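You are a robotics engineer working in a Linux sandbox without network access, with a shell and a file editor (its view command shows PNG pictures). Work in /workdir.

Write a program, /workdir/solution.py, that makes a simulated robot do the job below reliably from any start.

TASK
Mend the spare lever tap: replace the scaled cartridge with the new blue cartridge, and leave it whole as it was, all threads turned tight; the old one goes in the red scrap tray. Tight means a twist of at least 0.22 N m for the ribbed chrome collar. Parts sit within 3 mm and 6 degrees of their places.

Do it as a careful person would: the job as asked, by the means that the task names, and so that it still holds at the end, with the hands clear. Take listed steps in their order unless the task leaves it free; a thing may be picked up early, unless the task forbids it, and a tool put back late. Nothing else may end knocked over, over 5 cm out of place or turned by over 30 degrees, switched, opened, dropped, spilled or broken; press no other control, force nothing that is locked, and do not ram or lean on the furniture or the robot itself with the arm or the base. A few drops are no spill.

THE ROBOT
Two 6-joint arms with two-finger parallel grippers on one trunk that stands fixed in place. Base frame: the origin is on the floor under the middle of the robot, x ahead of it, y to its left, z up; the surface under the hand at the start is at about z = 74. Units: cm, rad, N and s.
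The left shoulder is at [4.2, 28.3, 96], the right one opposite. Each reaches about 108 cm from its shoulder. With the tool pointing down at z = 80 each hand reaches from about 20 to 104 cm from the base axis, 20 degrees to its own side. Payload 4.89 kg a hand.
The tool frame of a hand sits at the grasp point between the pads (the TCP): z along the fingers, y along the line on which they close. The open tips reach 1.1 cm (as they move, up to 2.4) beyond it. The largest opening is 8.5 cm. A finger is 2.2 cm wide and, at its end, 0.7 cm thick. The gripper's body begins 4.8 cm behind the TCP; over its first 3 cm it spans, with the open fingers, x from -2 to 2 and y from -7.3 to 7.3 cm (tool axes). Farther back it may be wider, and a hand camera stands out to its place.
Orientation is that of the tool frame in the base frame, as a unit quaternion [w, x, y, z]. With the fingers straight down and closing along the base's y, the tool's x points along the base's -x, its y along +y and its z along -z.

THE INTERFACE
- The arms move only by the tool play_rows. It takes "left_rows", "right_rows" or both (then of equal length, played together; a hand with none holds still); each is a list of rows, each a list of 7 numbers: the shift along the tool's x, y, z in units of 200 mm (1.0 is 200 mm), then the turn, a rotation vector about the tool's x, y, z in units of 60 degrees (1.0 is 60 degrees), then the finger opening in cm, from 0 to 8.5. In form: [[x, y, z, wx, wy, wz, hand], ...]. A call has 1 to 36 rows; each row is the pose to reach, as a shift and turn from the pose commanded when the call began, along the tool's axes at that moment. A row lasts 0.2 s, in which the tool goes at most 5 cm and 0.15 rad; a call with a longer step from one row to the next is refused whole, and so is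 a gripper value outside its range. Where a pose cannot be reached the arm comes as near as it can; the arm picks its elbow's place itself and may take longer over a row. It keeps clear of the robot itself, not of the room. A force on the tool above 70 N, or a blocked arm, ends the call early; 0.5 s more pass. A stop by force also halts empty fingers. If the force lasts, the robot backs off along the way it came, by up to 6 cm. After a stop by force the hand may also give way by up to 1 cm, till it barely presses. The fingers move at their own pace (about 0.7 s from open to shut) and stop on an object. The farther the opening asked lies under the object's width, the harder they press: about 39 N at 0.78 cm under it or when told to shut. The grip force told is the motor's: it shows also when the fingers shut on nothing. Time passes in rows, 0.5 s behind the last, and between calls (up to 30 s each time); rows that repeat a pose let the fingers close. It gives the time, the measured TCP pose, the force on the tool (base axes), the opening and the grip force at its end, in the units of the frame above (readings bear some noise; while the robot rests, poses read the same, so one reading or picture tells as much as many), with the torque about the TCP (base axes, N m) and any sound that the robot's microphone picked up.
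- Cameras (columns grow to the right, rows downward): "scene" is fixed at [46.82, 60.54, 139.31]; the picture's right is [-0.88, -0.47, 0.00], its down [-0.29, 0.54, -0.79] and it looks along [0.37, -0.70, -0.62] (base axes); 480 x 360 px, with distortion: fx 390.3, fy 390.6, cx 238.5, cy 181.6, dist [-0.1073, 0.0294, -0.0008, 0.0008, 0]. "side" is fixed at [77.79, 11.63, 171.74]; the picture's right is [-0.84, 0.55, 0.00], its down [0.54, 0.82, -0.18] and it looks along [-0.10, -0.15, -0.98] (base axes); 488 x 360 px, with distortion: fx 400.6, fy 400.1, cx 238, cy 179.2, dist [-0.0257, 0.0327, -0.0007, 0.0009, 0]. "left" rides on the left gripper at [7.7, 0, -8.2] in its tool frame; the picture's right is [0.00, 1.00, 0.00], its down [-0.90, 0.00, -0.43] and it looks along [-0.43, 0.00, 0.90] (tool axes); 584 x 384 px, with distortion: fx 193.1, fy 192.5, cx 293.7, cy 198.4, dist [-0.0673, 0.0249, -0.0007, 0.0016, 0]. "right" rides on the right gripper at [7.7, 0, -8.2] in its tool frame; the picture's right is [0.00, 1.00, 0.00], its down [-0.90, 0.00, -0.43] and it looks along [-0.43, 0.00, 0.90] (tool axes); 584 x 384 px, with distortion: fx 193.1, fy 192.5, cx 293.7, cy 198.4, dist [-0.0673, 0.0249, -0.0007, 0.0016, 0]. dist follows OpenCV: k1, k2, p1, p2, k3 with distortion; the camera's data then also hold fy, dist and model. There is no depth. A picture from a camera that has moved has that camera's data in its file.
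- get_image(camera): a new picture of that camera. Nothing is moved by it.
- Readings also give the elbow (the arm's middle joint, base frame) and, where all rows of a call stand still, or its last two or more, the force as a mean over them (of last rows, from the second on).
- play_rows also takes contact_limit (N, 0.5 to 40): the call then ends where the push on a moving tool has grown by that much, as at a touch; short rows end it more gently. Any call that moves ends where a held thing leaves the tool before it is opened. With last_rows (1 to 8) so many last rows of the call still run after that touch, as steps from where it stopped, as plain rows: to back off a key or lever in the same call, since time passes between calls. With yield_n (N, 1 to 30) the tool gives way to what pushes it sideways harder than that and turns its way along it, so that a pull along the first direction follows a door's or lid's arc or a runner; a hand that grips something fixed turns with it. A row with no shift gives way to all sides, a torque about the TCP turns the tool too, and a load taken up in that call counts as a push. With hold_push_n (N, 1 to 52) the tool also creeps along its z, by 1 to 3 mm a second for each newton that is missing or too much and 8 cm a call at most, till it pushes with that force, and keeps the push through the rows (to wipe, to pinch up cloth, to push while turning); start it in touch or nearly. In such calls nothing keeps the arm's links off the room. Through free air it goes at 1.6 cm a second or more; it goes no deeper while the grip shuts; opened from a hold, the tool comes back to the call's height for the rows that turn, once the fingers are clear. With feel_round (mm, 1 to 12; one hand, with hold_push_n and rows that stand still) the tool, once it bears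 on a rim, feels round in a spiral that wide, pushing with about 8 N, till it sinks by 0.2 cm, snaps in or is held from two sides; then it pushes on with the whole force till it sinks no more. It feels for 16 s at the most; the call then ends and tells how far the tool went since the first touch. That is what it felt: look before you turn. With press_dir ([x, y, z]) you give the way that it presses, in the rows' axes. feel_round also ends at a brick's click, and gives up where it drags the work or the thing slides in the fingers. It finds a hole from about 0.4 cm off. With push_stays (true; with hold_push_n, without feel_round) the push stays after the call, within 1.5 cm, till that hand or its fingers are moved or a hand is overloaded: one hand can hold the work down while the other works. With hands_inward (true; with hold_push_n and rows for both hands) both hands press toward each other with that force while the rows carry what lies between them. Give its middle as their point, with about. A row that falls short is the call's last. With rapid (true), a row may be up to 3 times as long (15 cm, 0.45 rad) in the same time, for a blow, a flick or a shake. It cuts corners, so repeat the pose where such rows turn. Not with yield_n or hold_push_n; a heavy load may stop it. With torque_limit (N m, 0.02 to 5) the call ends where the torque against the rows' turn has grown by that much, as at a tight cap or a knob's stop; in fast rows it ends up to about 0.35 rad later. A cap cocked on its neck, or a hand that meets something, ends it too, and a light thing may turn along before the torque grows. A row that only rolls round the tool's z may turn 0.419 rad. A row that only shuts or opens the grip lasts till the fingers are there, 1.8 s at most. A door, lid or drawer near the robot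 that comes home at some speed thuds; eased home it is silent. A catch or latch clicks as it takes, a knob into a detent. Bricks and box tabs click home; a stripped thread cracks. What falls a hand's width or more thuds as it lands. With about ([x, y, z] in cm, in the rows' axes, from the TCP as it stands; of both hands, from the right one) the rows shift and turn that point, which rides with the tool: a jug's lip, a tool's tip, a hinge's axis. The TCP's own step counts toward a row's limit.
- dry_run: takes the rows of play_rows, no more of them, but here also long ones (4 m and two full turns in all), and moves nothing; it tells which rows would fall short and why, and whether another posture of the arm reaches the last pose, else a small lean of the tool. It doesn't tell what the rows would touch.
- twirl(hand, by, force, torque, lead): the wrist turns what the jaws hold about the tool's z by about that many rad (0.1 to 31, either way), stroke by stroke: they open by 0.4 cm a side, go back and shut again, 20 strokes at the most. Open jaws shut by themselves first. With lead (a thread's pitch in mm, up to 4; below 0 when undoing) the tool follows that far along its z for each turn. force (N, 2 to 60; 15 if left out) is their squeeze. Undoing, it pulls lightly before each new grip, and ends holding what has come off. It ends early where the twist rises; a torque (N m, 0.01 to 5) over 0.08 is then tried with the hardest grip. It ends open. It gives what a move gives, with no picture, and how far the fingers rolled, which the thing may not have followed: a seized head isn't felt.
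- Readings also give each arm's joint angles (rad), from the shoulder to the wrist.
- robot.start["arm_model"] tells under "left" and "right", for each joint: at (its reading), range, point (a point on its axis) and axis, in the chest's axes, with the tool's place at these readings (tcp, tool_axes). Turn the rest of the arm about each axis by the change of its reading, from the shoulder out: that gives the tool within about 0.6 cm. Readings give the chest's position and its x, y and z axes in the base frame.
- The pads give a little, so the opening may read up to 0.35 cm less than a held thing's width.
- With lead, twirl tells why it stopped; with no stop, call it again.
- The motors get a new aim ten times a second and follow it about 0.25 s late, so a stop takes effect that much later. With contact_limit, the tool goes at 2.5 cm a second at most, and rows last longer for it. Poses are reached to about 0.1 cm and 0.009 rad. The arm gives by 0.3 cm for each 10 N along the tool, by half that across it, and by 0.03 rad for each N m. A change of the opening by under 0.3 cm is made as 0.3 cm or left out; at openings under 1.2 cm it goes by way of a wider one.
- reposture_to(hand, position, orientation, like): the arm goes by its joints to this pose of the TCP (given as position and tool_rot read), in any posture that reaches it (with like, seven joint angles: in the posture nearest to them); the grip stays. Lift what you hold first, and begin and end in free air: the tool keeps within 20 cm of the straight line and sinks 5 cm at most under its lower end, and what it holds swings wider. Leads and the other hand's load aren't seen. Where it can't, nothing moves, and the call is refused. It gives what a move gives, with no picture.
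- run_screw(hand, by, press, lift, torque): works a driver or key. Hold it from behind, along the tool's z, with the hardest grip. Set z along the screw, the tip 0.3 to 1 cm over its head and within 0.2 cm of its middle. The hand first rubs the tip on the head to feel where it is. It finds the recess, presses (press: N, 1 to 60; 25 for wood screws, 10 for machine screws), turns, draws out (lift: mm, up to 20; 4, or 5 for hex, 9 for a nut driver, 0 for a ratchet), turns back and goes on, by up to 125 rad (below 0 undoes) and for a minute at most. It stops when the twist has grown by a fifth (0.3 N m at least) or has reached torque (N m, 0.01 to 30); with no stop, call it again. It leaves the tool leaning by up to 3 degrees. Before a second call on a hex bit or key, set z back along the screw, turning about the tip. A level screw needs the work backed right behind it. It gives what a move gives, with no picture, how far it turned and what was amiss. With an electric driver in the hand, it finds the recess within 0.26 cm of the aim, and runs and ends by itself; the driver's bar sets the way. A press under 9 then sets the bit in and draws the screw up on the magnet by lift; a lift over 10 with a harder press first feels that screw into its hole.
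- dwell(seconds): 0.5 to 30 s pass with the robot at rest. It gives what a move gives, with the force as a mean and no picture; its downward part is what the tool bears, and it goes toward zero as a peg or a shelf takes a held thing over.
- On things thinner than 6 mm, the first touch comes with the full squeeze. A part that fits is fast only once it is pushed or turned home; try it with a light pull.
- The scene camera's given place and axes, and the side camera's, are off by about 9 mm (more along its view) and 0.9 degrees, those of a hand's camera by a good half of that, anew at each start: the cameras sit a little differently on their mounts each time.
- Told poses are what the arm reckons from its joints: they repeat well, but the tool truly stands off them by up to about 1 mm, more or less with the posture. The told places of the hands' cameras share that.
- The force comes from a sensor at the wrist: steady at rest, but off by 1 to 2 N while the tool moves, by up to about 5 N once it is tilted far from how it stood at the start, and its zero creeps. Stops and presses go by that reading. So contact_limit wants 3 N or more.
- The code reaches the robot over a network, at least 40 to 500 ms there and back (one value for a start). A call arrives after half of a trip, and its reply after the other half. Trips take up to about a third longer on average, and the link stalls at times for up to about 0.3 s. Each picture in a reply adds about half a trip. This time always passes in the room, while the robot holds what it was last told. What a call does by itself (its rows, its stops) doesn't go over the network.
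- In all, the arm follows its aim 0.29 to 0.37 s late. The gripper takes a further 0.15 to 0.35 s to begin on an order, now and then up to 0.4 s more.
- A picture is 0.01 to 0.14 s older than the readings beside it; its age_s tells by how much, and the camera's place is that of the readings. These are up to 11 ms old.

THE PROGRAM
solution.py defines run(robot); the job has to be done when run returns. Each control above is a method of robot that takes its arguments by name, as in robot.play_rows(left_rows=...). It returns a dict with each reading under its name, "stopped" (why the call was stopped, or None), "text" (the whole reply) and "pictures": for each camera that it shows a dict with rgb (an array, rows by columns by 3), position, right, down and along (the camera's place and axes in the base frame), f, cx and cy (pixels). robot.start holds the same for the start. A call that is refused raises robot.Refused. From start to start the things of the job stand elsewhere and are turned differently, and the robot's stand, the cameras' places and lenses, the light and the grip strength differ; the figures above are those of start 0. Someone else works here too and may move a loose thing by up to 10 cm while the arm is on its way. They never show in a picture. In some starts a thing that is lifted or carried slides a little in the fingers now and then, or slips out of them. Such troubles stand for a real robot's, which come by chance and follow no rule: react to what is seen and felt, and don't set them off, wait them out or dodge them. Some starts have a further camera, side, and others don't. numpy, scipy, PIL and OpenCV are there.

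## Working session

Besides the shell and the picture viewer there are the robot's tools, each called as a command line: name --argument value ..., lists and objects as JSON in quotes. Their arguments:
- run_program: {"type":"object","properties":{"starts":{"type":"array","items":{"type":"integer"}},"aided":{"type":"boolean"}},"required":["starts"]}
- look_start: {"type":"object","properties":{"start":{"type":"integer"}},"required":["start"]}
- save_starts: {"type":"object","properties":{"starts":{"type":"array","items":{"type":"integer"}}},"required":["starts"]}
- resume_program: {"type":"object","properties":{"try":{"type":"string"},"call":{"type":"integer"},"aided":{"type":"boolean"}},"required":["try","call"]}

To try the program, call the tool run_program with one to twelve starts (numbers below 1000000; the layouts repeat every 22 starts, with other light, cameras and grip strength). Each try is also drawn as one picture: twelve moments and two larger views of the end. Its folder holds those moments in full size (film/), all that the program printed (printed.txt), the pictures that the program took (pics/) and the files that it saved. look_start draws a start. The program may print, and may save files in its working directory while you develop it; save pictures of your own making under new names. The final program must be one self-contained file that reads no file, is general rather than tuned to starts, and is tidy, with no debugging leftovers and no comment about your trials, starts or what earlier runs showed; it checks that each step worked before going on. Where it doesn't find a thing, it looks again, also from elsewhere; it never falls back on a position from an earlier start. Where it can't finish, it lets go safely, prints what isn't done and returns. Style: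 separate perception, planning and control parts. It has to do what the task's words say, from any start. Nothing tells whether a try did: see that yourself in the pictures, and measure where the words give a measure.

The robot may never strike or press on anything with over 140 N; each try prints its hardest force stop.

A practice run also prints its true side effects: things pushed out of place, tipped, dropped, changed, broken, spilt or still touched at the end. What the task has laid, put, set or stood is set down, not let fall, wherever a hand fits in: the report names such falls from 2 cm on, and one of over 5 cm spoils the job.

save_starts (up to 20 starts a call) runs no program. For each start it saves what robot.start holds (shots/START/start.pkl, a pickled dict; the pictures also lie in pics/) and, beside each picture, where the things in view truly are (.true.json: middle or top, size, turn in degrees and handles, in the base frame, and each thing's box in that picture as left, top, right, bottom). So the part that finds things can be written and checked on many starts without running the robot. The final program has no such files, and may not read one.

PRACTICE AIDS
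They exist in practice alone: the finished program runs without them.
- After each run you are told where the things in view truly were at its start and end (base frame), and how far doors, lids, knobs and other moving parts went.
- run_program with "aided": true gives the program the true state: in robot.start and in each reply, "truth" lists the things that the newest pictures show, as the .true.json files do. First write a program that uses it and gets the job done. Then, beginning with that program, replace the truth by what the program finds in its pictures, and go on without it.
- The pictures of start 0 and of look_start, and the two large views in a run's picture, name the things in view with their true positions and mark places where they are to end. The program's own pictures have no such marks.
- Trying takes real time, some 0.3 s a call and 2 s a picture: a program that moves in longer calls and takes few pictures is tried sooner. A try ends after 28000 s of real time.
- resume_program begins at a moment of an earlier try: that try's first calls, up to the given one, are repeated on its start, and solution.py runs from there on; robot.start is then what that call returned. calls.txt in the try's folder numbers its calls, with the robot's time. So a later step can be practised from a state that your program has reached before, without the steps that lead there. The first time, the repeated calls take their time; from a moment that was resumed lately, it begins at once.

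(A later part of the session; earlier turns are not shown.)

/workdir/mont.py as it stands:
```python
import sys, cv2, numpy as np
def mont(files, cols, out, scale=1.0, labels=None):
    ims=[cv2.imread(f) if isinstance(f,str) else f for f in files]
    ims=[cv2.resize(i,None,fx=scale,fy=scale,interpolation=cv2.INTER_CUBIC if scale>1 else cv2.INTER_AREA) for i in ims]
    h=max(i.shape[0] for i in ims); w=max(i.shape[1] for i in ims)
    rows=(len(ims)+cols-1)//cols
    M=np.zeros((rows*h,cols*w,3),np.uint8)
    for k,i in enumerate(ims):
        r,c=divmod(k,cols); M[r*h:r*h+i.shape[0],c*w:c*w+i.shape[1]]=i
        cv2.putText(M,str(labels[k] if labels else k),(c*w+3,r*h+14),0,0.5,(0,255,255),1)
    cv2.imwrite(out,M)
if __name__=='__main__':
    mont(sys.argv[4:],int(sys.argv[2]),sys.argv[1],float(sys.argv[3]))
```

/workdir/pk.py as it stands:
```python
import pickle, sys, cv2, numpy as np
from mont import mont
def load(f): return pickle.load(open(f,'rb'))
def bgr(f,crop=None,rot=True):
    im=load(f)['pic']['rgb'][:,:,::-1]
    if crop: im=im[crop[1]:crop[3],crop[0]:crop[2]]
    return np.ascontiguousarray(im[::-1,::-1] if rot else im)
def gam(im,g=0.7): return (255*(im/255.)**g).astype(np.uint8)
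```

```bash
cd /workdir && cat src/b_find.py; cat lib.py; cat t4.py
```

```text
SURE = 0.38


def edge_field(view, blur):
    """For each pixel, the direction of the edges about it as a vector at twice their angle, at most 1 long."""
    light = np.log(view.rgb)
    right, down = (cv2.Sobel(light, cv2.CV_32F, *order, scale=1 / 8) for order in ((1, 0), (0, 1)))
    field = np.dstack([(right ** 2 - down ** 2).sum(2), 2 * (right * down).sum(2), (right ** 2 + down ** 2).sum(2)])
    field = cv2.GaussianBlur(field, (0, 0), 0.7)
    return cv2.GaussianBlur(field[..., :2] / (field[..., 2:] + 0.06 ** 2), (0, 0), blur)


def motion_matrices(motions):
    steps = np.tile(np.eye(4), (len(motions), 1, 1))
    steps[:, :3, :3], steps[:, :3, 3] = Rotation.from_rotvec(motions[:, 3:]).as_matrix(), motions[:, :3]
    return steps


def outline_scores(shape, view, field, T, frame, motions, solids):
    """How well a picture's edges bear out a part's outline after each of many small motions."""
    points, _, across = open_outline(shape, view, T, solids)
    if len(points) < 20:
        return np.zeros(len(motions))
    keep = np.random.default_rng(0).permutation(len(points))[:110]
    steps, (x, y) = frame @ motion_matrices(motions) @ inverse(frame), across[keep].T
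    values = sample(field, view.project(points[keep] @ steps[:, :3, :3].transpose(0, 2, 1) + steps[:, None, :3, 3]))
    return np.mean(values[..., 0] * (x * x - y * y) + values[..., 1] * 2 * x * y, 1)


def spin_by_dots(shape, views, T):
    """A cartridge's pose turned about its axis till its two dots match."""
    angles = rad(np.arange(0, 360, 3))
    patch = np.vstack([circle((0, 0, 0), 0.17)[0][::2], [(0, 0, 0)]])
    scores = np.zeros(len(angles))
    for view, (dot, feature) in itertools.product(views, zip(NECK_DOTS, (redness, blueness))):
        points = np.array([apply(turn(z=angle), dot + patch) for angle in angles])
        colour, seen = colour_map(view, apply(T, points))
        seen &= shape.in_sight(points.reshape(-1, 3), apply(inverse(T), view.eye)).reshape(seen.shape)
        scores += np.mean(seen * (feature(colour) - 0.15), 1) / len(views)
    scores = ndimage.gaussian_filter1d(scores, 1.5, mode="wrap")
    return T @ turn(z=angles[np.argmax(scores)])


def best_motions(scores, motions, spacing, count):
    """The best scoring motions that lie at least `spacing` apart."""
    chosen = []
    for _ in range(count):
        chosen.append(motions[np.argmax(scores)])
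        scores = np.where(np.abs((motions - chosen[-1]) / spacing).max(1) < 1, -np.inf, scores)
    return chosen


def find_held(name, view, tool, expected, solids):
    """Pose of a part between the jaws, which may have slid and swung there, and the share of its outline seen."""
    shape = SHAPES[name]
    steady = refine(shape, [view], expected, tool, (0.03, 0.04, 0.03, 0.004, 0.004, 0.02), solids, (1.0, 0.7, 0.7))
    motions = np.array([(x, 0, z, 0, swing, 0) for x in np.arange(-1.2, 1.21, 0.12)
                        for z in np.arange(-0.6, 1.81, 0.12) for swing in np.arange(-0.24, 0.25, 0.04)])
    scores = outline_scores(shape, view, edge_field(view, 0.8), expected, tool, motions, solids)
    trials = [np.zeros(6)] + best_motions(scores, motions, (0.25, 1, 0.25, 1, 0.06, 1), 5)
    slid = max((refine(shape, [view], moved(expected, tool, motion), tool, (0.3, 0.05, 0.3, 0.015, 0.06, 0.06), solids)
                for motion in trials), key=lambda fit: fit[1])
    return slid if slid[1] > steady[1] + 0.04 else steady


def follow_part(name, view, bench):
    """Pose of a part that stands or lies about where it was, and the share of its outline seen."""
    shape, T, solids = SHAPES[name], bench.parts[name], bench.solids(("floor", "leaflet", name))
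    pivot = placed(np.eye(4), apply(T, MIDDLE[name]))
    is_round = name != LEVER and abs(T[2, 2]) > 0.8
    lean = 0.1 if is_round and name != COLLAR else 0.015
    spots = np.arange(-1.2, 1.3, 0.15)
    motions = np.array([(x, y, 0, 0, 0, yaw) for x in spots for y in spots
                        for yaw in ((0,) if is_round else np.arange(-0.24, 0.25, 0.04))])
    scores = outline_scores(shape, view, edge_field(view, 1.0), T, pivot, motions, solids)
    fits = [refine(shape, [view], moved(T, pivot, motion), pivot, (0.3, 0.3, 0.03, lean, lean, 0.1), solids)
            for motion in [np.zeros(6)] + best_motions(scores, motions, (0.4, 0.4, 1, 1, 1, 0.1), 2)]
    T, share = max(fits, key=lambda fit: fit[1])
    return fit_spin(shape, [view], T, solids) if name in (OLD, NEW) else (T, share)


def fit_spin(shape, views, T, solids):
    """Fit a cartridge once more after turning it to match its dots."""
    T = spin_by_dots(shape, views, T)
    return refine(shape, views, T, T, (0.2, 0.2, 0.05, 0.04, 0.04, 0.1), solids, (1.2, 0.9, 0.7))


def fit_seated(name, views, bench, T):
    """Fit the height and the turn of a part that sits on the tap's axis; returns its pose and the share seen."""
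    shape, solids = SHAPES[name], bench.solids(("floor", "leaflet", name))
    motions = np.array([(0, 0, z, 0, 0, yaw) for z in np.arange(-0.8, 0.81, 0.08)
                        for yaw in (np.arange(-0.3, 0.31, 0.03) if name == LEVER else (0,))])
    scores = sum(outline_scores(shape, view, edge_field(view, 0.8), T, T, motions, solids) for view in views)
    T = moved(T, T, motions[np.argmax(scores)])
    if name in (OLD, NEW):
        T = spin_by_dots(shape, views, T)
    return refine(shape, views, T, T, (0.05, 0.05, 0.15, 0.02, 0.02, 0.1), solids, (1.2, 0.9, 0.7, 0.7))


def find_on_tap(name, views, bench):
    """Pose of a part that sits, hangs or leans on the tap's top, or None."""
    solids, fields = bench.solids(("floor", "leaflet", name)), [edge_field(view, 1.2) for view in views]
    snapped = [found for rise in (0.3, 1.9, 3.5) for yaw in np.arange(24 if name == LEVER else 1) * np.pi / 12
               for found in snap_to_edges(name, views, fields, bench.seat(name) @ pose(rise * UP, yaw * UP), solids,
                                          name != LEVER)]
    fits = [refine(SHAPES[name], views, T, T, (0.3, 0.3, 0.3, 0.1, 0.1, 0.15), solids)
            for _, T in sorted(snapped, key=lambda found: -found[0])[:6]]
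    T, share = max(fits, key=lambda fit: fit[1])
    if name in (OLD, NEW):
        T, share = fit_spin(SHAPES[name], views, T, solids)
    return T if share > 0.52 else None


def smooth_level(light, region):
    """Lightness that a plain region would have all over, were nothing lying on it."""
    light, region = light[::4, ::4], region[::4, ::4]
    weight = region.astype(np.float32)
    level = np.full_like(light, np.median(light[region]) if region.any() else 0)
    for tolerance in (0.35, 0.2, 0.15):
        weight = (region * np.exp(-((light - level) / tolerance) ** 2) + 1e-6).astype(np.float32)
        level = cv2.GaussianBlur(light * weight, (0, 0), 6) / cv2.GaussianBlur(weight, (0, 0), 6)
    return level


def signs_of(name, view, bench):
    """For each pixel, how far it speaks for (1) or against (-1) a part: for its own colour, and for grey."""
    rows, columns = view.hidden.shape
    colour = cv2.GaussianBlur(view.colour, (0, 0), 0.8)
    board = view.cover(Solid(bench.board, (*np.negative(BOARD_HALF), -0.1), (*BOARD_HALF, 0)).corners())
    table = ~view.cover(Solid(bench.board, (*np.negative(BOARD_HALF), -1.1), (*BOARD_HALF, 0)).corners(0.2))
    plate = view.cover(Solid(bench.tap, *PLATE).corners(0.15))
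    tray = view.cover(Solid(bench.tray, (*np.negative(TRAY_HALF), 0), (*TRAY_HALF, TRAY_RIM)).corners(0.2))
    unknown = view.hidden > 0
    unlike = {NEW: ("leaflet", "tap", "ring"), OLD: ("leaflet",)}.get(name, ())
    for solid in bench.solids(("floor", "plate", "tray", name, *unlike)):
        unknown |= view.cover(solid.corners(0.15))

    def off(tint):
        return ramp(np.hypot(colour[..., 1] - tint[0], colour[..., 2] - tint[1]), 0.05, 0.11)

    def stands_out(region, low, high):
        level = cv2.resize(smooth_level(colour[..., 0], region & ~unknown), (columns, rows))
        return ramp(np.abs(colour[..., 0] - level), low, high)

    grey = np.where(board, np.maximum(off(BOARD_TINT), stands_out(board & ~plate & ~tray, 0.35, 0.65)), 0.5)
    grey = np.where(table, stands_out(table, 0.12, 0.35), grey)
    grey = np.where(plate, np.minimum(off(PLATE_TINT), off(BOARD_TINT)), np.where(tray, off(BOARD_TINT), grey))
    grey = grey * (1 - redness(colour)) * (1 - blueness(colour)) * (1 - tan(colour))
    own = {NEW: blueness(colour), OLD: tan(colour)}.get(name, grey)
    return [np.where(unknown, 0, 2 * sign - 1).astype(np.float32) for sign in (own, own if name == OLD else grey)]


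def cover_scores(name, views, signs, poses):
    """How well the part at each of many poses covers the pixels that speak for it."""
    shape = SHAPES[name]
    points = np.einsum("nij,kj->nki", poses[:, :3, :3], shape.patches) + poses[:, None, :3, 3]
    normals = np.einsum("nij,kj->nki", poses[:, :3, :3], shape.patch_normals)
    total = 0
    for view, (own, grey) in zip(views, signs):
        back = unit(view.eye - points)
        facing = np.maximum(np.sum(normals * back, -1), 0)
        pixels = view.project(points)
        value = sample(own, pixels)
        if name == NEW:
            value = np.where(shape.patches[:, 2] > 3.5, 0.4 * sample(grey, pixels), value)
        elif name != OLD:
            value = np.where(mirrored_rise(normals, back) < HORIZON, 0.35 * value + 0.25, value)
        total = total + 4 * np.mean(facing * value * np.all((pixels > 0) & (pixels < view.size), -1), 1)
    return total / len(views)


def likely_places(views, signs, bench, near, reach):
    """Points on the bench or the spout over which the pictures hold most signs of a part, best first."""
    flat = grid_on(shift(*near[:2]), (-reach, -reach), (reach, reach), 0.6)
    flat[..., 2] = bench.floor(flat)
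    on_spout = within(bench.tap, flat, (2, -2), (12, 2))
    places = []
    for points, allowed in ((flat, bench.on_board(flat, -16)), (flat * (1, 1, 0) + (0, 0, BOARD_Z + SPOUT[1][2]), on_spout)):
        value = np.mean([sample(np.maximum(own, 0), view.project(points + 2.2 * UP))
                         for view, (own, _) in zip(views, signs)], 0)
        value = cv2.GaussianBlur(value.astype(np.float32), (0, 0), 2.5) * allowed
        peaks = (value == ndimage.maximum_filter(value, 7)) & (value > 0.12)
        places += zip(value[peaks], points[peaks])
    return [point for _, point in sorted(places, key=lambda place: -place[0])]


def rough_poses(name, views, signs, place):
    """The best covering poses of a part around a place, for each way in which it may lie."""
    rng = np.random.default_rng(1)
    found = []
    for rest in RESTS[name]:
        rest = shift(*-apply(rest, MIDDLE[name])[:2]) @ rest
        is_round = name != LEVER and abs(rest[2, 2]) > 0.9
        yaws = [0] if is_round else np.arange(20) * np.pi / 10
        backs = (0, 2.5, 5) if name == LEVER else (0,)
        starts = np.array([pose(place + (x, y, 0), (0, 0, yaw)) @ shift(-back) @ rest for yaw in yaws
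                           for back in backs for x, y in itertools.product((-1, 0, 1), repeat=2)])
        scores = cover_scores(name, views, signs, starts)
        for _ in range(1 if is_round else 4 if name == COLLAR else 2):
            T = starts[np.argmax(scores)]
            scores[np.einsum("nij,ij->n", starts[:, :3, :3], T[:3, :3]) > 2] = -np.inf
            pivot, motion = placed(np.eye(4), apply(T, MIDDLE[name])), np.zeros(6)
            for size in (1.0, 0.7, 0.5, 0.3):
                motions = motion + size * rng.normal(size=(50, 6)) * (0.7, 0.7, 0, 0, 0, 0.15)
                values = cover_scores(name, views, signs, pivot @ motion_matrices(motions) @ inverse(pivot) @ T)
                motion = motions[np.argsort(-values)[:6]].mean(0)
            found.append((values.max(), moved(T, pivot, motion)))
    return found


def snap_to_edges(name, views, fields, T, solids, may_lean=True):
    """Search near a rough pose, level and leaning, for the poses that the edges bear out best, with their scores."""
    is_round = name != LEVER and abs(T[2, 2]) > 0.9
    middle = apply(T, MIDDLE[name])
    pivot = pose(middle, (0, 0, np.arctan2(T[1, 0], T[0, 0]) if name == LEVER else np.arctan2(T[1, 2], T[0, 2])))
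    leans = [(0, 0), (0, 0.35), (0, -0.35)]
    if is_round or name == LEVER:
        leans = [(0, 0)] + [(0.38 * np.cos(a), (0.38 if is_round else 0.2) * np.sin(a)) for a in np.arange(6) * np.pi / 3]
    spots = np.arange(-1.2, 1.3, 0.3)
    motions = np.array([(x, y, z, 0, 0, yaw) for x in spots for y in spots for z in (-0.6, 0, 0.5, 1.0)
                        for yaw in ((0,) if is_round else (-0.08, 0, 0.08) if name == LEVER else (-0.2, 0, 0.2))])
    found = []
    for lean in leans if may_lean else leans[:1]:
        leaning = moved(T, pivot, (0, 0, 0, *lean, 0))
        scores = np.mean([outline_scores(SHAPES[name], view, field, leaning, pivot, motions, solids)
                          for view, field in zip(views, fields)], 0) - 0.02 * np.abs(motions[:, 2])
        found.append((scores.max() + 0.02 * (lean == (0, 0)), moved(leaning, pivot, motions[np.argmax(scores)])))
    return found


def settle_on(name, views, bench, T):
    """Fits of a loose part from a rough pose, as it is and laid flat, each with the share of its outline seen."""
    shape, solids = SHAPES[name], bench.solids(("floor", "leaflet", name))
    pivot = placed(np.eye(4), apply(T, MIDDLE[name]))
    fits = [refine(shape, views, T, pivot, (0.4, 0.4, 0.4 if len(views) > 1 else 0.1, 0.12, 0.12, 0.15), solids)]
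    for rest in RESTS[name]:
        up = T[:3, :3] @ rest[2, :3]
        if name != LEVER and abs(rest[2, 2]) < 0.5:
            up = unit(UP - T[2, 2] * T[:3, 2] + 1e-9)
        if up[2] > 0.9:
            flat = pivot @ turn(*-lean_of(up)) @ inverse(pivot) @ T
            flat[2, 3] = bench.floor(pivot[:3, 3]) + rest[2, 3]
            lean = 0.08 if name in (OLD, NEW) and rest is RESTS[name][0] else 0.008
            fits.append(refine(shape, views, flat, pivot, (0.6, 0.6, 0.05, lean, lean, 0.15), solids))
    return [fit_spin(shape, views, T, solids) for T, _ in fits] if name in (OLD, NEW) else fits


def find_loose(name, views, bench, near, reach):
    """Search the pictures for a part that lies about; returns its pose and the share of its outline seen."""
    signs = [signs_of(name, view, bench) for view in views]
    fields = [edge_field(view, 1.2) for view in views]
    solids = bench.solids(("floor", "leaflet", name))
    rough = [found for place in likely_places(views, signs, bench, near, reach)[:4]
             for found in rough_poses(name, views, signs, place)]
    rough.sort(key=lambda found: -found[0])
    snapped = []
    for cover, start in rough[:12]:
        if cover > 0.4 * rough[0][0] - 0.05:
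            level, *leaning = snap_to_edges(name, views, fields, start, solids)
            snapped += [(score + 0.1 * cover, T) for score, T in (level, max(leaning, key=lambda found: found[0]))]
    best = -np.inf, None, 0.0
    for _, start in sorted(snapped, key=lambda found: -found[0])[:8]:
        for is_flat, (T, share) in enumerate(settle_on(name, views, bench, start)):
            score = share + 0.2 * cover_scores(name, views, signs, T[None])[0] + 0.06 * is_flat
            best = max(best, (score, T, share), key=lambda found: found[0])
    return best[1:]
import glob, os, pickle, time
for _f in ['a_head','a_parts']+sorted(os.path.basename(f)[:-3] for f in glob.glob('/workdir/src/b_*.py') if 'b_view' not in f and 0)+['b_view']+[x for x in ['b_bench','b_shape','b_find'] if os.path.exists(f'/workdir/src/{x}.py')]+['c_plan']:
    exec(compile(open(f'/workdir/src/{_f}.py').read(),f'/workdir/src/{_f}.py','exec'))
from mont import mont
from pk import load, bgr, gam
np.set_printoptions(suppress=True,precision=3,linewidth=200)
S18=[0,1,2,3,4,5,6,7,8,9,10,16]
def files(s,tag,run='018'): return sorted(glob.glob(f'/workdir/runs/{run}_start{s}/*_{tag}.pkl'))
def true_tap(d):
    c=d['truth']['ribbed chrome collar']; return pose((*c['centre'][:2],75.1),(0,0,rad(c['yaw']-90)))
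from tfind import *
def zoom2(v,name,T,c,size=400,k=3.2):
    c=v.project(c); M=np.array([[-k,0,size/2+k*c[0]],[0,-k,size/2+k*c[1]]])
    im=gam(cv2.warpAffine(v.raw[:,:,::-1].copy(),M,(size,size),flags=cv2.INTER_CUBIC),0.7).copy()
    for q in SHAPES[name].outline(v,T)[1]@M[:,:2].T+M[:,2]: cv2.circle(im,(int(round(q[0])),int(round(q[1]))),0,(0,255,255),-1)
    return im
def setup(s):
    g=G[s]; b=Bench(); b.board=g['board']; b.tap=g['tap']; b.tray=b.tap@shift(0,-19,0); return g,b
if __name__=='__main__':
  out=[]
  for s,n in ((2,LEVER),(3,LEVER),(8,LEVER),(8,COLLAR),(10,COLLAR),(1,LEVER)):
    g,b=setup(s)
    W=[mk(s,f) for tag in ('near_','far_') for f in files(s,tag+n[:3],'019')]; t=W[1][1]['truth'][NM[n]]; c=np.array(t['centre'])+g['tap'][:3,3]-g['true'][:3,3]
    T,sh,cv=find_loose(n,[v for v,_ in W],b,c,6)
    print(s,n,t['tilt'],apply(T,CEN[n])-c,np.degrees(tilt_of(T)),sh,T[2,:3],T[2,3])
    out+=[zoom2(v,n,T,c) for v,_ in W[:2]]
  mont(out,4,'v/a.png',1)
```

```bash
cd /workdir && ls runs/020_start1 | head -80; cut -c1-200 runs/020_start1/log.txt | grep -v " look " | head -70; cat runs/020_start1/printed.txt | head -20
```

```text
001.pkl
002.pkl
003.pkl
004.pkl
005.pkl
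006.pkl
007.pkl
008.pkl
009.pkl
010.pkl
011.pkl
012.pkl
013.pkl
014.pkl
015.pkl
016.pkl
017.pkl
018.pkl
019.pkl
020.pkl
021.pkl
022.pkl
023.pkl
024.pkl
025.pkl
026.pkl
027.pkl
028.pkl
029.pkl
030.pkl
031.pkl
032.pkl
033.pkl
034.pkl
035.pkl
036.pkl
037.pkl
038.pkl
039.pkl
040.pkl
041.pkl
042.pkl
043.pkl
044.pkl
045.pkl
046.pkl
047.pkl
048.pkl
049.pkl
050.pkl
051.pkl
calls.txt
film
film.png
log.txt
pics
printed.txt
solution.py
[0 0s] ===== find the tap, the tray and the new cartridge
[4 11s] find_tray -> [76.13 10.09 75.1 ] y0.5 t0.0  
[16 37s] find_tap -> [76.57 -9.04 75.1 ] y-179.9 t0.0  
[16 37s] find_ring -> [ 75.27 -23.68  75.1 ] y180.0 t0.0  
[16 37s] find_tray -> [76.73 10.5  75.1 ] y-1.0 t0.0  
[16 37s] fit_seated lever -> ([76.5  -9.04 86.13] y-180.0 t0.5, 0.656) ERR [ 0.06 -0.04  0.  ] tilt 0 yaw -180.0 
[16 37s] find_loose new cartridge -> ([ 82.61 -28.41  75.18] y158.2 t8.3, 0.829) ERR [ 0.1  -0.04 -0.1 ] tilt 8 yaw -200.0 2.0s
[16 37s] ===== take the lever off
[19 47s] follow_tap -> [76.58 -9.05 75.1 ] y-180.0 t0.0  
[23 56s] touch 6 -> False | at [76.6  -9.02 88.61] w6.32 F[ 0.2 -0.4 -0.1] Tz0.02 
[25 60s] grip lever -> None | at [76.6  -9.01 88.63] w4.16 F[2.5 3.7 0.1] Tz0.01 
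[25 60s] take lever -> None | at [76.6  -9.01 88.63] w4.16 F[2.5 3.7 0.1] Tz0.01 
[26 61s]     heard: pop
[27 61s] find_held lever -> ([76.53 -9.1  89.06] y179.9 t0.1, 0.647) ERR [0.08 0.   0.  ] tilt 0 yaw -180.0 
[27 61s] parking lever -> [ 88.05 -16.89  77.63] y25.3 t179.7  
[28 65s]     heard: thud
[28 65s]     stopped: stopped in row 6 (right hand): the held thing left the tool; the commanded pose is now the
[28 65s] !!!!! Dropped the part slipped out of the jaws ['remove_lever', 'stow', 'park', 'set_down', 'go', 'glide', 'play', 'read'] [ 81.77 -12.56  88.41]
[35 80s] find_loose lever -> ([ 84.05 -11.18  77.14] y-178.0 t90.0, 0.510) ERR [ 0.3   0.15 -0.76] tilt 90 yaw 90.0 7.2s
[42 109s] find_loose lever -> ([ 83.97 -10.83  77.15] y-179.6 t100.3, 0.399) ERR [ 0.17  0.97 -1.25] tilt 90 yaw 90.0 4.3s
[42 109s] ===== take the lever off
[42 109s] is_parked lever -> False  
[42 109s] turn_over lever -> None  6.4s
[42 109s] !!!!! Trouble the lever lies where it cannot be gripped ['remove_lever', 'stow', 'turn_over'] [ 83.92 -12.72  87.15]
[48 136s] find_loose lever -> ([ 84.06 -11.17  77.13] y-177.6 t90.0, 0.535) ERR [ 0.32  0.15 -0.77] tilt 90 yaw 90.0 7.4s
[55 165s] find_loose lever -> ([ 83.83 -10.82  77.12] y166.4 t102.3, 0.552) ERR [ 0.11  0.42 -0.2 ] tilt 90 yaw 90.0 4.6s
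[55 165s] ===== take the lever off
[55 165s] is_parked lever -> False  
[55 165s] turn_over lever -> None  6.7s
[55 165s] !!!!! Trouble the lever lies where it cannot be gripped ['remove_lever', 'stow', 'turn_over'] [ 83.93 -12.69  87.1 ]
[61 193s] find_loose lever -> ([ 84.08 -11.17  77.15] y-177.5 t90.0, 0.528) ERR [ 0.34  0.14 -0.76] tilt 90 yaw 90.0 7.5s
[68 222s] find_loose lever -> ([ 84.17 -13.62  77.19] y-166.8 t90.0, 0.313) ERR [ 0.21 -0.71 -0.71] tilt 90 yaw 90.0 4.7s
[74 244s] find_loose lever -> ([ 84.12 -11.22  77.13] y176.3 t90.0, 0.420) ERR [ 0.27  0.48 -0.78] tilt 90 yaw 90.0 7.2s
[81 273s] find_loose lever -> ([ 83.79 -11.16  77.06] y171.3 t90.6, 0.533) ERR [ 0.03  0.17 -0.22] tilt 90 yaw 90.0 4.6s
[81 273s] ===== take the lever off
[81 273s] is_parked lever -> False  
[81 273s] turn_over lever -> None  7.2s
[81 273s] !!!!! Trouble the lever lies where it cannot be gripped ['remove_lever', 'stow', 'turn_over'] [ 83.82 -12.72  87.17]
[87 302s] find_loose lever -> ([ 83.76 -13.58  77.14] y157.9 t90.0, 0.327) ERR [ 0.65  1.38 -0.78] tilt 90 yaw 90.0 8.1s
[94 332s] find_loose lever -> ([ 83.67 -11.18  77.15] y-177.1 t90.0, 0.494) ERR [-0.05  0.1  -0.75] tilt 90 yaw 90.0 4.9s
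[94 332s] ===== take the lever off
[94 332s] is_parked lever -> False  
[94 332s] turn_over lever -> None  7.1s
[94 332s] !!!!! Trouble the lever lies where it cannot be gripped ['remove_lever', 'stow', 'turn_over'] [ 84.11 -12.13  87.14]
[100 361s] find_loose lever -> ([ 83.87 -13.56  77.15] y168.1 t90.0, 0.383) ERR [ 0.39  0.87 -0.75] tilt 90 yaw 90.0 7.7s
[107 390s] find_loose lever -> ([ 83.88 -10.87  77.1 ] y163.7 t100.7, 0.530) ERR [ 0.18  0.36 -0.03] tilt 90 yaw 90.0 4.5s
[107 390s] ===== take the lever off
[107 390s] is_parked lever -> False  
[107 390s] turn_over lever -> None  6.5s
[107 390s] !!!!! Trouble the lever lies where it cannot be gripped ['remove_lever', 'stow', 'turn_over'] [ 83.98 -12.03  87.19]
[113 418s] find_loose lever -> ([ 84.09 -11.17  77.14] y-177.3 t90.0, 0.545) ERR [ 0.36  0.13 -0.77] tilt 90 yaw 90.0 7.4s
[120 447s] find_loose lever -> ([ 83.86 -10.79  77.12] y168.0 t102.4, 0.575) ERR [ 0.14  0.44 -0.26] tilt 90 yaw 90.0 4.7s
[120 447s] ===== take the lever off
[120 447s] is_parked lever -> False  
[120 447s] turn_over lever -> None  6.6s
[120 447s] !!!!! Trouble the lever lies where it cannot be gripped ['remove_lever', 'stow', 'turn_over'] [ 83.97 -12.71  87.19]
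[120 447s] ===== take the hands away
take the lever off: the part slipped out of the jaws
take the lever off: the lever lies where it cannot be gripped
take the lever off: the lever lies where it cannot be gripped
take the lever off: the lever lies where it cannot be gripped
take the lever off: the lever lies where it cannot be gripped
take the lever off: the lever lies where it cannot be gripped
take the lever off: the lever lies where it cannot be gripped
Not done: take the lever off; unscrew the collar; put the old cartridge in the scrap tray; fit the new cartridge; screw the collar on tight; fit the lever; check the result
calls 122 time 470.0 cpu 136
```

```bash
cd /workdir && cut -c1-175 runs/020_start3/log.txt | grep -v " look " | head -170; cat tfind.py | head -30; cat t8.py | head -30; cat mont.py pk.py
```

```text
[0 0s] ===== find the tap, the tray and the new cartridge
[3 9s] find_tray -> [86.31 25.82 75.1 ] y179.0 t0.0  
[15 35s] find_tap -> [86.59  6.09 75.1 ] y179.9 t0.0  
[15 35s] find_ring -> [85.57 -8.88 75.1 ] y-179.9 t0.0  
[15 35s] find_tray -> [86.71 25.4  75.1 ] y-179.5 t0.0  
[15 35s] fit_seated lever -> ([86.57  6.13 86.08] y-179.1 t1.9, 0.714) ERR [-0.01  0.11 -0.14] tilt 0 yaw -180.0 
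[15 35s] find_loose new cartridge -> ([86.14 -4.21 75.16] y-108.8 t6.8, 0.838) ERR [ 0.18  0.07 -0.11] tilt 8 yaw -111.0 2.0s
[15 35s] ===== take the lever off
[18 46s] follow_tap -> [86.52  6.14 75.1 ] y-179.9 t0.0  
[23 55s] touch 6 -> False | at [86.44  6.17 88.64] w6.32 F[ 0.3 -0.1  0.7] Tz0.03 
[25 59s] grip lever -> None | at [86.44  6.01 88.7 ] w4.16 F[-0.6 -5.   1.6] Tz0.03 
[25 59s] take lever -> None | at [86.44  6.01 88.7 ] w4.16 F[-0.6 -5.   1.6] Tz0.03 
[26 60s]     heard: pop
[27 60s] find_held lever -> ([86.53  6.33 89.08] y-180.0 t0.3, 0.716) ERR [-0.01  0.12  0.04] tilt 0 yaw -180.0 
[27 60s] parking lever -> [79.02 -5.99 77.67] y94.1 t179.7  
[30 70s] touch 3.500 -> True | at [79.02 -5.98 77.64] w4.16 F[-0.4 -0.2  1.2] Tz0.01 
[33 74s] follow_part lever -> ([79.13 -5.86 75.09] y-179.7 t0.2, 0.652) ERR [0.09 0.12 0.05] tilt 0 yaw -180.0 
[33 74s] fitting_grasp lever -> [79.14 -5.86 77.54] y108.8 t179.8  
[33 74s] is_parked lever -> True  
[33 74s] ===== unscrew the collar
[36 83s] follow_tap -> [86.59  6.13 75.1 ] y-179.7 t0.0  
[40 91s] touch 6 -> False | at [86.66  6.13 85.09] w7.25 F[ 0.  -0.1  0. ] Tz0.00 
[42 94s] grip collar -> None | at [86.67  6.05 85.11] w4.96 F[ 2.7 -1.7  0.5] Tz0.11 
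[59 140s] touch 4 -> True | at [86.49  6.06 85.86] w4.87 F[-1.5 -1.5 -0.8] Tz0.00 
[60 142s] tug -> True | at [86.47  6.04 85.61] w4.87 F[-6.9 -2.9  1.3] Tz-0.01 
[62 146s] touch 4 -> True | at [86.58  6.02 85.88] w4.87 F[-2.2 -2.6 -0.5] Tz0.00 
[63 147s] tug -> True | at [86.55  6.02 85.63] w4.87 F[-4.9 -3.7  1.5] Tz0.02 
[65 152s] touch 4 -> True | at [86.6   6.03 85.82] w4.87 F[-1.8 -2.3 -0.5] Tz0.00 
[66 153s] tug -> True | at [86.58  6.04 85.63] w4.87 F[-4.3 -6.6  1.7] Tz0.02 
[68 158s] touch 4 -> False | at [86.67  6.34 86.35] w4.87 F[ 0.3 -0.7 -0.7] Tz0.00 
[68 158s] tug -> False | at [86.67  6.34 86.35] w4.87 F[ 0.3 -0.7 -0.7] Tz0.00 
[68 158s] take collar -> None | at [86.67  6.34 86.35] w4.87 F[ 0.3 -0.7 -0.7] Tz0.00 
[69 161s] touch 14 -> False | at [86.62  6.24 91.06] w4.87 F[-0.1 -0.1 -1.1] Tz-0.01 
[70 161s] find_held collar -> ([86.61  6.4  88.68] y-52.8 t0.8, 0.796) ERR [-0.01  0.1  -0.02] tilt 1 yaw -38.0 
[70 161s] parking collar -> [ 78.95 -13.01  77.48] y107.1 t179.4  
[74 172s] touch 3.500 -> True | at [ 78.92 -12.97  77.55] w4.87 F[-0.6  0.1  1.1] Tz0.03 
[77 176s] follow_part collar -> ([ 78.94 -12.78  75.17] y-113.2 t0.1, 0.774) ERR [0.04 0.12 0.07] tilt 0 yaw -97.0 
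[77 176s] fitting_grasp collar -> [ 78.94 -12.78  77.57] y120.9 t179.9  
[77 176s] is_parked collar -> True  
[77 176s] ===== put the old cartridge in the scrap tray
[77 176s] old_grasp -> [86.59  6.13 86.15] y-164.8 t180.0  
[79 181s] follow_tap -> [86.59  6.19 75.1 ] y-179.7 t0.0  
[86 193s] touch 6 -> False | at [86.56  6.19 86.17] w5.67 F[0.3 0.  0.2] Tz0.00 
[88 196s] grip old cartridge -> None | at [86.55  6.15 86.21] w3.44 F[-0.2 -0.1 -0.1] Tz0.00 
[88 196s] take old cartridge -> None | at [86.55  6.15 86.21] w3.44 F[-0.2 -0.1 -0.1] Tz0.00 
[88 196s] held_over_seat old cartridge -> 0.000 | at [86.55  6.15 86.21] w3.44 F[-0.2 -0.1 -0.1] Tz0.00 
[90 199s] find_held old cartridge -> ([86.68  6.2  84.91] y-178.6 t1.6, 0.700) ERR [ 0.14  0.15 -0.14] tilt 2 yaw -180.0 
[91 199s] find_tray -> [86.9  25.81 75.1 ] y-179.5 t0.0  
[93 204s] find_tray -> [86.71 25.   75.1 ] y-179.5 t0.0  
[96 211s] touch 3.500 -> True | at [86.51 25.67 80.54] w3.44 F[ 0.3 -0.2  0.8] Tz0.00 
[99 214s] follow_part old cartridge -> ([86.52 25.76 75.59] y169.6 t6.8, 0.702) ERR [ 0.06  0.11 -0.08] tilt 7 yaw -190.0 
[99 214s] ===== fit the new cartridge
[99 214s] fitting_grasp new cartridge -> [85.94 -4.61 78.9 ] y123.0 t176.5  
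[102 222s] follow_part new cartridge -> ([86.08 -4.15 75.21] y-109.9 t7.6, 0.816) ERR [ 0.02  0.08 -0.07] tilt 8 yaw -111.0 
[107 232s] touch 6 -> False | at [85.87 -4.64 79.  ] w5.71 F[ 0.1 -0.6  0.2] Tz0.02 
[109 235s] grip new cartridge -> None | at [85.9  -4.62 78.96] w3.49 F[ 0.  -0.5  0. ] Tz0.01 
[109 235s] take new cartridge -> None | at [85.9  -4.62 78.96] w3.49 F[ 0.  -0.5  0. ] Tz0.01 
[110 236s] touch 14 -> False | at [85.91 -4.61 80.1 ] w3.49 F[-0.1 -0.3 -1.1] Tz0.00 
[111 236s] find_held new cartridge -> ([86.17 -4.13 76.36] y-109.9 t7.6, 0.686) ERR [ 0.12  0.1  -0.11] tilt 8 yaw -111.0 
[113 241s] find_held new cartridge -> ([86.63  6.17 85.08] y-59.8 t0.2, 0.749) ERR [ 0.02  0.18 -0.07] tilt 0 yaw -61.0 
[113 241s] follow_tap -> [86.59  6.19 75.1 ] y-179.7 t0.0  
[118 251s] touch 4 -> True | at [86.55  6.08 86.77] w3.49 F[ 0.  -0.3 -0.3] Tz0.00 
[118 251s] held_over_seat new cartridge -> 1.624 | at [86.55  6.08 86.77] w3.49 F[ 0.  -0.3 -0.3] Tz0.00 
[119 253s] touch 18 -> False | at [86.54  6.08 86.68] w3.49 F[-1.6 -0.3  6.3] Tz-0.02 
[124 261s] fit_seated new cartridge -> ([86.59  6.2  83.1 ] y-59.9 t0.2, 0.798) ERR [-0.02  0.2   0.05] tilt 0 yaw -61.0 
[124 261s] follow_tap -> [86.61  6.2  75.1 ] y-179.7 t0.0  
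[124 261s] watch_seated new cartridge -> (1.696, 2.091) | at [86.56  6.16 92.3 ] w7.25 F[0.1 0.2 0.6] Tz-0.04 
[126 264s] follow_tap -> [86.61  6.2  75.1 ] y-179.7 t0.0  
[132 275s] touch 6 -> False | at [86.61  6.18 87.92] w5.75 F[-0.4 -0.1  0.5] Tz0.03 
[134 278s] grip new cartridge -> None | at [86.61  6.18 87.95] w3.49 F[ 0.  -0.1  1.8] Tz0.06 
[136 287s] press 24 12 -> None | at [86.56  6.01 86.33] w3.49 F[-5.5 -3.3 24.2] Tz0.13 
[143 299s] fit_seated new cartridge -> ([86.61  6.23 81.37] y178.8 t0.6, 0.742) ERR [-0.01  0.16 -0.08] tilt 0 yaw -181.0 
[143 299s] follow_tap -> [86.59  6.22 75.1 ] y-179.7 t0.0  
[143 299s] watch_seated new cartridge -> (-0.032, -0.025) | at [86.56  6.16 90.67] w7.25 F[-0.3 -0.3  0.5] Tz0.03 
[150 311s] touch 4 -> True | at [86.64  6.16 90.22] w0.00 F[-0.7  0.1  1.4] Tz0.01 
[151 314s] press 35 10 -> None | at [86.62  6.16 90.2 ] w0.00 F[-5.6  2.1 34.4] Tz0.01 
[154 318s] push_home new cartridge -> -0.053 | at [86.63  6.18 92.24] w0.00 F[ 0.5 -0.5 -0.7] Tz0.00 
[154 318s] ===== screw the collar on tight
[154 318s] fitting_grasp collar -> [ 78.94 -12.78  77.57] y120.9 t179.9  
[157 326s] follow_part collar -> ([ 78.93 -12.76  75.17] y-113.3 t0.2, 0.805) ERR [0.03 0.13 0.07] tilt 0 yaw -97.0 
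[161 333s] touch 6 -> False | at [ 78.94 -12.76  77.55] w7.25 F[-0.1 -0.4  0.2] Tz-0.03 
[163 337s] grip collar -> None | at [ 78.95 -12.77  77.58] w4.96 F[ 0.  -0.4  0.3] Tz-0.01 
[163 337s] take collar -> None | at [ 78.95 -12.77  77.58] w4.96 F[ 0.  -0.4  0.3] Tz-0.01 
[164 339s] touch 14 -> False | at [ 78.91 -12.76  78.76] w4.96 F[ 0.1 -0.2 -1.1] Tz-0.01 
[165 339s] find_held collar -> ([ 78.87 -12.77  76.33] y-113.3 t0.2, 0.652) ERR [-0.03  0.02  0.13] tilt 0 yaw -98.0 
[167 344s] find_held collar -> ([86.58  6.27 89.07] y-162.8 t0.0, 0.656) ERR [-0.02  0.17  0.07] tilt 0 yaw -147.0 
[167 344s] follow_tap -> [86.6   6.21 75.1 ] y-179.7 t0.0  
[171 351s] held_over_seat collar -> 6.429 | at [86.69  6.09 91.6 ] w4.96 F[0. 0. 0.] Tz0.00 
[172 356s] touch 4 -> True | at [86.68  6.1  85.66] w4.96 F[ 0.6 -0.4  1.3] Tz0.00 
[173 358s] press 5 5 -> None | at [86.68  6.1  85.66] w4.96 F[0.3 0.2 4.4] Tz0.02 
[173 358s] held_over_seat collar -> 0.489 | at [86.68  6.1  85.66] w4.96 F[0.3 0.2 4.4] Tz0.02 
[174 361s] swing [86.6   6.21 75.1 ] 1.000 -> True | at [86.67  6.   85.65] w4.96 F[ 2.5 -1.4  3.8] Tz0.03 
[178 372s] follow_tap -> [86.6   6.21 75.1 ] y-179.7 t0.0  
[182 380s] touch 6 -> False | at [86.64  6.18 85.55] w7.16 F[-0.7 -0.3  0.2] Tz0.01 
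[184 383s] grip collar -> None | at [86.55  6.11 85.58] w5.00 F[-2.8 -1.8  1. ] Tz0.03 
[200 440s]     stopped: the twist at the wrist rose to the torque asked for
[200 440s] twirl 12 -> None | at [86.59  6.11 85.16] w7.39 F[-0.5 -0.2  0.3] Tz-0.02 
[205 448s] is_tight -> True | at [86.58  6.11 85.16] w4.87 F[-0.4 -1.1  0.3] Tz-0.26 
[206 450s] touch 4 -> True | at [86.58  6.1  85.16] w4.87 F[-0.8  1.5  0.5] Tz0.28 
[207 452s] tug -> True | at [86.58  6.1  85.15] w4.87 F[-0.2  2.4  1.1] Tz0.42 
[211 457s] fit_seated collar -> ([86.61  6.23 82.74] y-179.8 t0.7, 0.512) ERR [0.02 0.11 0.04] tilt 0 yaw -173.0 
[211 457s] follow_tap -> [86.63  6.23 75.1 ] y-179.6 t0.0  
[211 457s] watch_seated collar -> (0.035, -0.003) | at [86.59  6.19 89.62] w7.08 F[ 0.   0.1 -0.1] Tz0.00 
[211 457s] ===== fit the lever
[211 457s] fitting_grasp lever -> [79.14 -5.86 77.54] y108.8 t179.8  
[213 461s] follow_part lever -> ([79.13 -5.86 75.11] y180.0 t0.3, 0.612) ERR [0.07 0.14 0.05] tilt 0 yaw -180.0 
[217 469s] touch 6 -> False | at [79.11 -5.84 77.52] w6.40 F[ 0.1 -0.8  0.6] Tz0.00 
[219 473s] grip lever -> None | at [79.12 -5.85 77.58] w4.16 F[ 0.4 -1.   0.4] Tz0.00 
[219 473s] take lever -> None | at [79.12 -5.85 77.58] w4.16 F[ 0.4 -1.   0.4] Tz0.00 
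[220 474s] touch 14 -> False | at [79.12 -5.85 78.73] w4.16 F[ 0.1 -0.8 -1.3] Tz0.00 
[221 474s] find_held lever -> ([79.28 -5.76 76.19] y-179.2 t1.2, 0.661) ERR [ 0.2   0.09 -0.13] tilt 0 yaw -179.0 
[223 479s] find_held lever -> ([86.47  6.22 89.12] y-178.5 t0.7, 0.682) ERR [0.03 0.22 0.  ] tilt 1 yaw -178.0 
[223 479s] follow_tap -> [86.62  6.24 75.1 ] y-179.7 t0.0  
[225 484s] held_over_seat lever -> 2.916 | at [86.67  6.11 91.59] w4.16 F[0. 0. 0.] Tz0.00 
[226 488s] touch 4 -> False | at [86.7   6.13 88.77] w4.16 F[-0.3  0.5  1.7] Tz0.01 
[227 490s] press 12 8 -> None | at [86.69  6.13 88.76] w4.16 F[-1.5  0.9 12. ] Tz0.00 
[227 490s] held_over_seat lever -> 0.086 | at [86.69  6.13 88.76] w4.16 F[-1.5  0.9 12. ] Tz0.00 
[235 505s] touch 4 -> False | at [86.64  6.22 91.13] w0.00 F[0.5 0.4 1.7] Tz0.01 
[237 508s] !!!!! Trouble the lever is not on the tap ['fit_lever', 'push_home'] [86.65  6.22 93.6 ]
[244 524s] find_on_tap lever -> [86.61  6.23 86.21] y-178.4 t0.7 ERR [ 0.05  0.15 -0.07] tilt 0 yaw -178.0 4.2s
[244 524s] ===== fit the lever
[251 544s] touch 4 -> False | at [86.63  6.25 91.14] w0.00 F[-0.1 -0.4  1.7] Tz0.00 
[253 546s] !!!!! Trouble the lever is not on the tap ['fit_lever', 'push_home'] [86.63  6.26 93.59]
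[260 563s] find_on_tap lever -> [86.58  6.22 86.23] y-178.1 t1.4 ERR [ 0.01  0.14 -0.07] tilt 0 yaw -178.0 4.5s
[260 563s] ===== fit the lever
[266 582s] touch 4 -> True | at [86.61  6.23 91.17] w0.00 F[0.  0.2 1. ] Tz0.01 
[267 585s]     heard: snap
[267 585s] press 46 10 -> None | at [86.55  6.21 91.02] w0.00 F[-5.6  2.3 47.1] Tz0.01 
[270 589s]     heard: pop
[270 589s] push_home lever -> -0.613 | at [86.56  6.21 93.65] w0.00 F[-0.4 -0.3  0.6] Tz0.01 
[273 592s] fit_seated lever -> ([86.55  6.22 86.18] y179.2 t1.9, 0.677) ERR [-0.04  0.09  0.13] tilt 4 yaw -181.0 
[273 592s] follow_tap -> [86.62  6.23 75.1 ] y-179.7 t0.0  
[273 592s] watch_seated lever -> (0.025, -0.019) | at [86.52  6.43 93.13] w7.25 F[-0.3  0.   0. ] Tz0.01 
[275 594s] follow_tap -> [86.61  6.23 75.1 ] y-179.7 t0.0  
[279 602s] touch 6 -> False | at [86.5   6.27 88.66] w6.36 F[-0.3  0.4 -0.2] Tz0.01 
[281 606s] grip lever -> None | at [86.51  6.2  88.67] w4.16 F[ 3.3 -2.  -0.4] Tz0.00 
[282 608s] touch 4 -> True | at [86.48  6.16 88.9 ] w4.16 F[-0.2 -0.7  1.7] Tz0.01 
[283 609s] tug -> True | at [86.51  6.2  88.83] w4.16 F[ 1.6 -4.1  5.1] Tz-0.02 
[286 616s] ===== check the result
[289 618s] fit_seated lever -> ([86.59  6.24 86.3 ] y178.6 t0.8, 0.723) ERR [-0.07  0.14  0.02] tilt 0 yaw -181.0 
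[289 618s] follow_tap -> [86.61  6.25 75.1 ] y-179.7 t0.0  
[289 618s] watch_seated lever -> (0.148, -0.030) | at [86.32  6.41 93.02] w7.25 F[-0.3 -0.1 -0.4] Tz-0.01 
[292 624s] find_tray -> [86.71 25.4  75.1 ] y-179.5 t0.0  
[293 624s] follow_part old cartridge -> ([86.54 25.76 75.59] y170.4 t7.4, 0.711) ERR [ 0.06  0.16 -0.09] tilt 7 yaw -190.0 
[293 624s] ===== take the hands away
from lib import *
import sys
G=pickle.load(open('gold19.pkl','rb'))
NM={LEVER:'chrome tap lever',COLLAR:'ribbed chrome collar',NEW:'new blue cartridge',OLD:'scaled cartridge'}
CEN={LEVER:(3.35,0,1.55),COLLAR:(0,0,1.4),NEW:(0,0,3.05),OLD:(0,0,3.05)}
def mk(s,f):
    d=load(f); v=View(d['pic'],G[s]['mount'],G[s]['white']); v.hide_hand(d['pose'],d['w']); v.raw=d['pic']['rgb']; return v,d
def zoom(v,name,T,c,size=240):
    c=v.project(c); k=1.6; M=np.array([[-k,0,size/2+k*c[0]],[0,-k,size/2+k*c[1]]])
    im=gam(cv2.warpAffine(v.raw[:,:,::-1].copy(),M,(size,size),flags=cv2.INTER_CUBIC),0.7).copy()
    if T is not None:
        for q in SHAPES[name].outline(v,T)[1][::2]@M[:,:2].T+M[:,2]: cv2.circle(im,(int(round(q[0])),int(round(q[1]))),0,(0,255,255),-1)
    return im
def one(s):
    g=G[s]; b=Bench(); b.board=g['board']; b.tap=g['tap']; b.tray=b.tap@shift(0,-19,0); out=[]
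    v,d=mk(s,files(s,'cal','019')[0]); b.ring=best_rectangle(v,tan,b.board@shift(z=1.1),32,(2.2,2.2),1,0.25,[0])[0]; b.ring=raised(b.ring,-1.1)
    b.parts={n:b.seat(n) for n in (LEVER,COLLAR,OLD)}
    t=d['truth'][NM[NEW]]; b.parts[NEW]=placed(np.eye(4),np.array(t['centre'])-[0,0,3.1])
    for n in (LEVER,COLLAR,OLD,NEW):
        b.parts.pop(n); F=files(s,'far_'+n[:3],'019'); N=files(s,'near_'+n[:3],'019')
        if not F or not N: break
        V=[mk(s,f) for f in F]; W=[mk(s,f) for f in N]; t=W[-1][1]['truth'][NM[n]]; c=np.array(t['centre'])+g['tap'][:3,3]-g['true'][:3,3]
        t0=time.time(); cv=cv2_=0; T,sh=find_loose(n,[v for v,_ in V],b,V[0][1]['pose'][:3,3],25); t1=time.time()
        T2,sh2=find_loose(n,[v for v,_ in W],b,c,6)
        def err(T): return 'none' if T is None else 'd %.2f tilt %4.0f'%(np.linalg.norm(apply(T,CEN[n])-c),np.degrees(tilt_of(T))-t['tilt'])
        bad=T2 is None or np.linalg.norm(apply(T2,CEN[n])-c)>0.3 or abs(np.degrees(tilt_of(T2))-t['tilt'])>6
        print('%2d %s tilt %3d | far(%d) %s sh %.2f cv %.2f %.1fs | near(%d) %s sh %.2f cv %.2f %s'%(s,n[:3],t['tilt'],len(V),err(T),sh,cv,t1-t0,len(W),err(T2),sh2,cv2_,'BAD'*int(bad)),flush=True)
        if bad: out+=[(zoom(v,n,T2,c),f'{s} {n[:3]}') for v,_ in W]
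        b.parts[n]=T2 if not bad else placed(np.eye(4),c-[0,0,1.5])
    return out
from lib import *
def mkbench(s):
    st=pickle.load(open(f'shots/{s}/start.pkl','rb')); import json
    tr={t['name']:t for f in glob.glob(f'shots/{s}/pics/*.true.json') for t in (lambda j: j if isinstance(j,list) else j.get('things',j))(json.load(open(f)))}
    c=tr['ribbed chrome collar']; tap=pose((*c['centre'][:2],75.1),(0,0,rad(c['yaw']-90)))
    b=Bench(); b.tap=tap; b.board=tap@shift(-2); b.tray=tap@shift(0,-19); b.ring=tap@shift(2,14.5)
    b.parts={n:b.seat(n) for n in (LEVER,COLLAR,OLD)}; b.parts[NEW]=pose((*tr['new blue cartridge']['centre'][:2],75.2),(0.13,0,0))
    kin=min((Kinematics(st,k) for k in ('left','right')),key=lambda k:np.linalg.norm(k.shoulder-b.board[:3,3]))
    return b,Planner(kin,b)
def d(T,b): return 'None' if T is None else '%s t%.0f'%(np.round(apply(inverse(b.tap),T[:3,3]),1),np.degrees(tilt_of(T@FLIP)))
if __name__=='__main__':
  for s in (3,16,7,17):
    b,p=mkbench(s); print('---',s,b.tap[:2,3],p.kin.shoulder[1],'new',d(b.parts[NEW],b)); t=time.time()
    for n in (LEVER,COLLAR):
        g=p.on_tap_grasp(n); held=inverse(g)@b.parts.pop(n); g=raised(g,3 if n==LEVER else p.lift(g,4.9,(n,held))); T=p.parking(n,held,g)
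        w=p.way(g,raised(T,1.2),WIDTH[n],(n,held)); print(n,'park',d(T,b),'yaw %.0f'%np.degrees(yaw_of(inverse(b.tap)@T@held)),len(w),[round(x[2,3]-75.1,1) for x in w[::3]],'%.1f'%(time.time()-t))
        b.parts[n]=T@held; print('   parked',p.is_parked(n))
    g=p.old_grasp(); held=inverse(g)@b.parts.pop(OLD); T,c=p.in_tray(held,g); print('old',d(g,b),d(T,b),c,len(p.way(raised(g,3.6),raised(T,3),3.5,(OLD,held))),'%.1f'%(time.time()-t)); b.parts[OLD]=T@held
    for n in (NEW,COLLAR,LEVER):
        g=p.fitting_grasp(n); held=inverse(g)@b.parts.pop(n); T,c=p.over_tap(n,held,HOVER[n],g); w=p.way(raised(g,1.2),T,WIDTH[n],(n,held)); print(n,d(g,b),d(T,b),'%.1f'%c,len(w),p.kin.solve([g,T])['roll'],'%.1f'%(time.time()-t)); b.parts[n]=b.seat(n)
    for n,k in ((NEW,1),(COLLAR,1),(COLLAR,2),(LEVER,1),(LEVER,3)):
        keep=b.parts[n]; b.parts[n]=b.tap@pose((8,-11,0),(0,0,1.0))@RESTS[n][k]
        for i in range(3):
            t=time.time(); m=p.turn_over(n)
            if m is None: print(n,k,'NONE'); break
            T=b.parts.pop(n); held=inverse(m[0])@T; w=p.way(raised(m[0],1.2),raised(m[2],1.2),m[1],(n,held))
            print(n,k,'take',d(m[0],b),m[1],'leave',d(m[2],b),'lean %.0f'%np.degrees(gap(m[2]@held,m[3])[1]),'tilt %.0f'%np.degrees(tilt_of(m[3])),w and len(w),'%.1fs'%(time.time()-t)); b.parts[n]=m[3]
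            if p.is_parked(n): break
        b.parts[n]=keep
import sys, cv2, numpy as np
def mont(files, cols, out, scale=1.0, labels=None):
    ims=[cv2.imread(f) if isinstance(f,str) else f for f in files]
    ims=[cv2.resize(i,None,fx=scale,fy=scale,interpolation=cv2.INTER_CUBIC if scale>1 else cv2.INTER_AREA) for i in ims]
    h=max(i.shape[0] for i in ims); w=max(i.shape[1] for i in ims)
    rows=(len(ims)+cols-1)//cols
    M=np.zeros((rows*h,cols*w,3),np.uint8)
    for k,i in enumerate(ims):
        r,c=divmod(k,cols); M[r*h:r*h+i.shape[0],c*w:c*w+i.shape[1]]=i
        cv2.putText(M,str(labels[k] if labels else k),(c*w+3,r*h+14),0,0.5,(0,255,255),1)
    cv2.imwrite(out,M)
if __name__=='__main__':
    mont(sys.argv[4:],int(sys.argv[2]),sys.argv[1],float(sys.argv[3]))
import pickle, sys, cv2, numpy as np
from mont import mont
def load(f): return pickle.load(open(f,'rb'))
def bgr(f,crop=None,rot=True):
    im=load(f)['pic']['rgb'][:,:,::-1]
    if crop: im=im[crop[1]:crop[3],crop[0]:crop[2]]
    return np.ascontiguousarray(im[::-1,::-1] if rot else im)
def gam(im,g=0.7): return (255*(im/255.)**g).astype(np.uint8)
```

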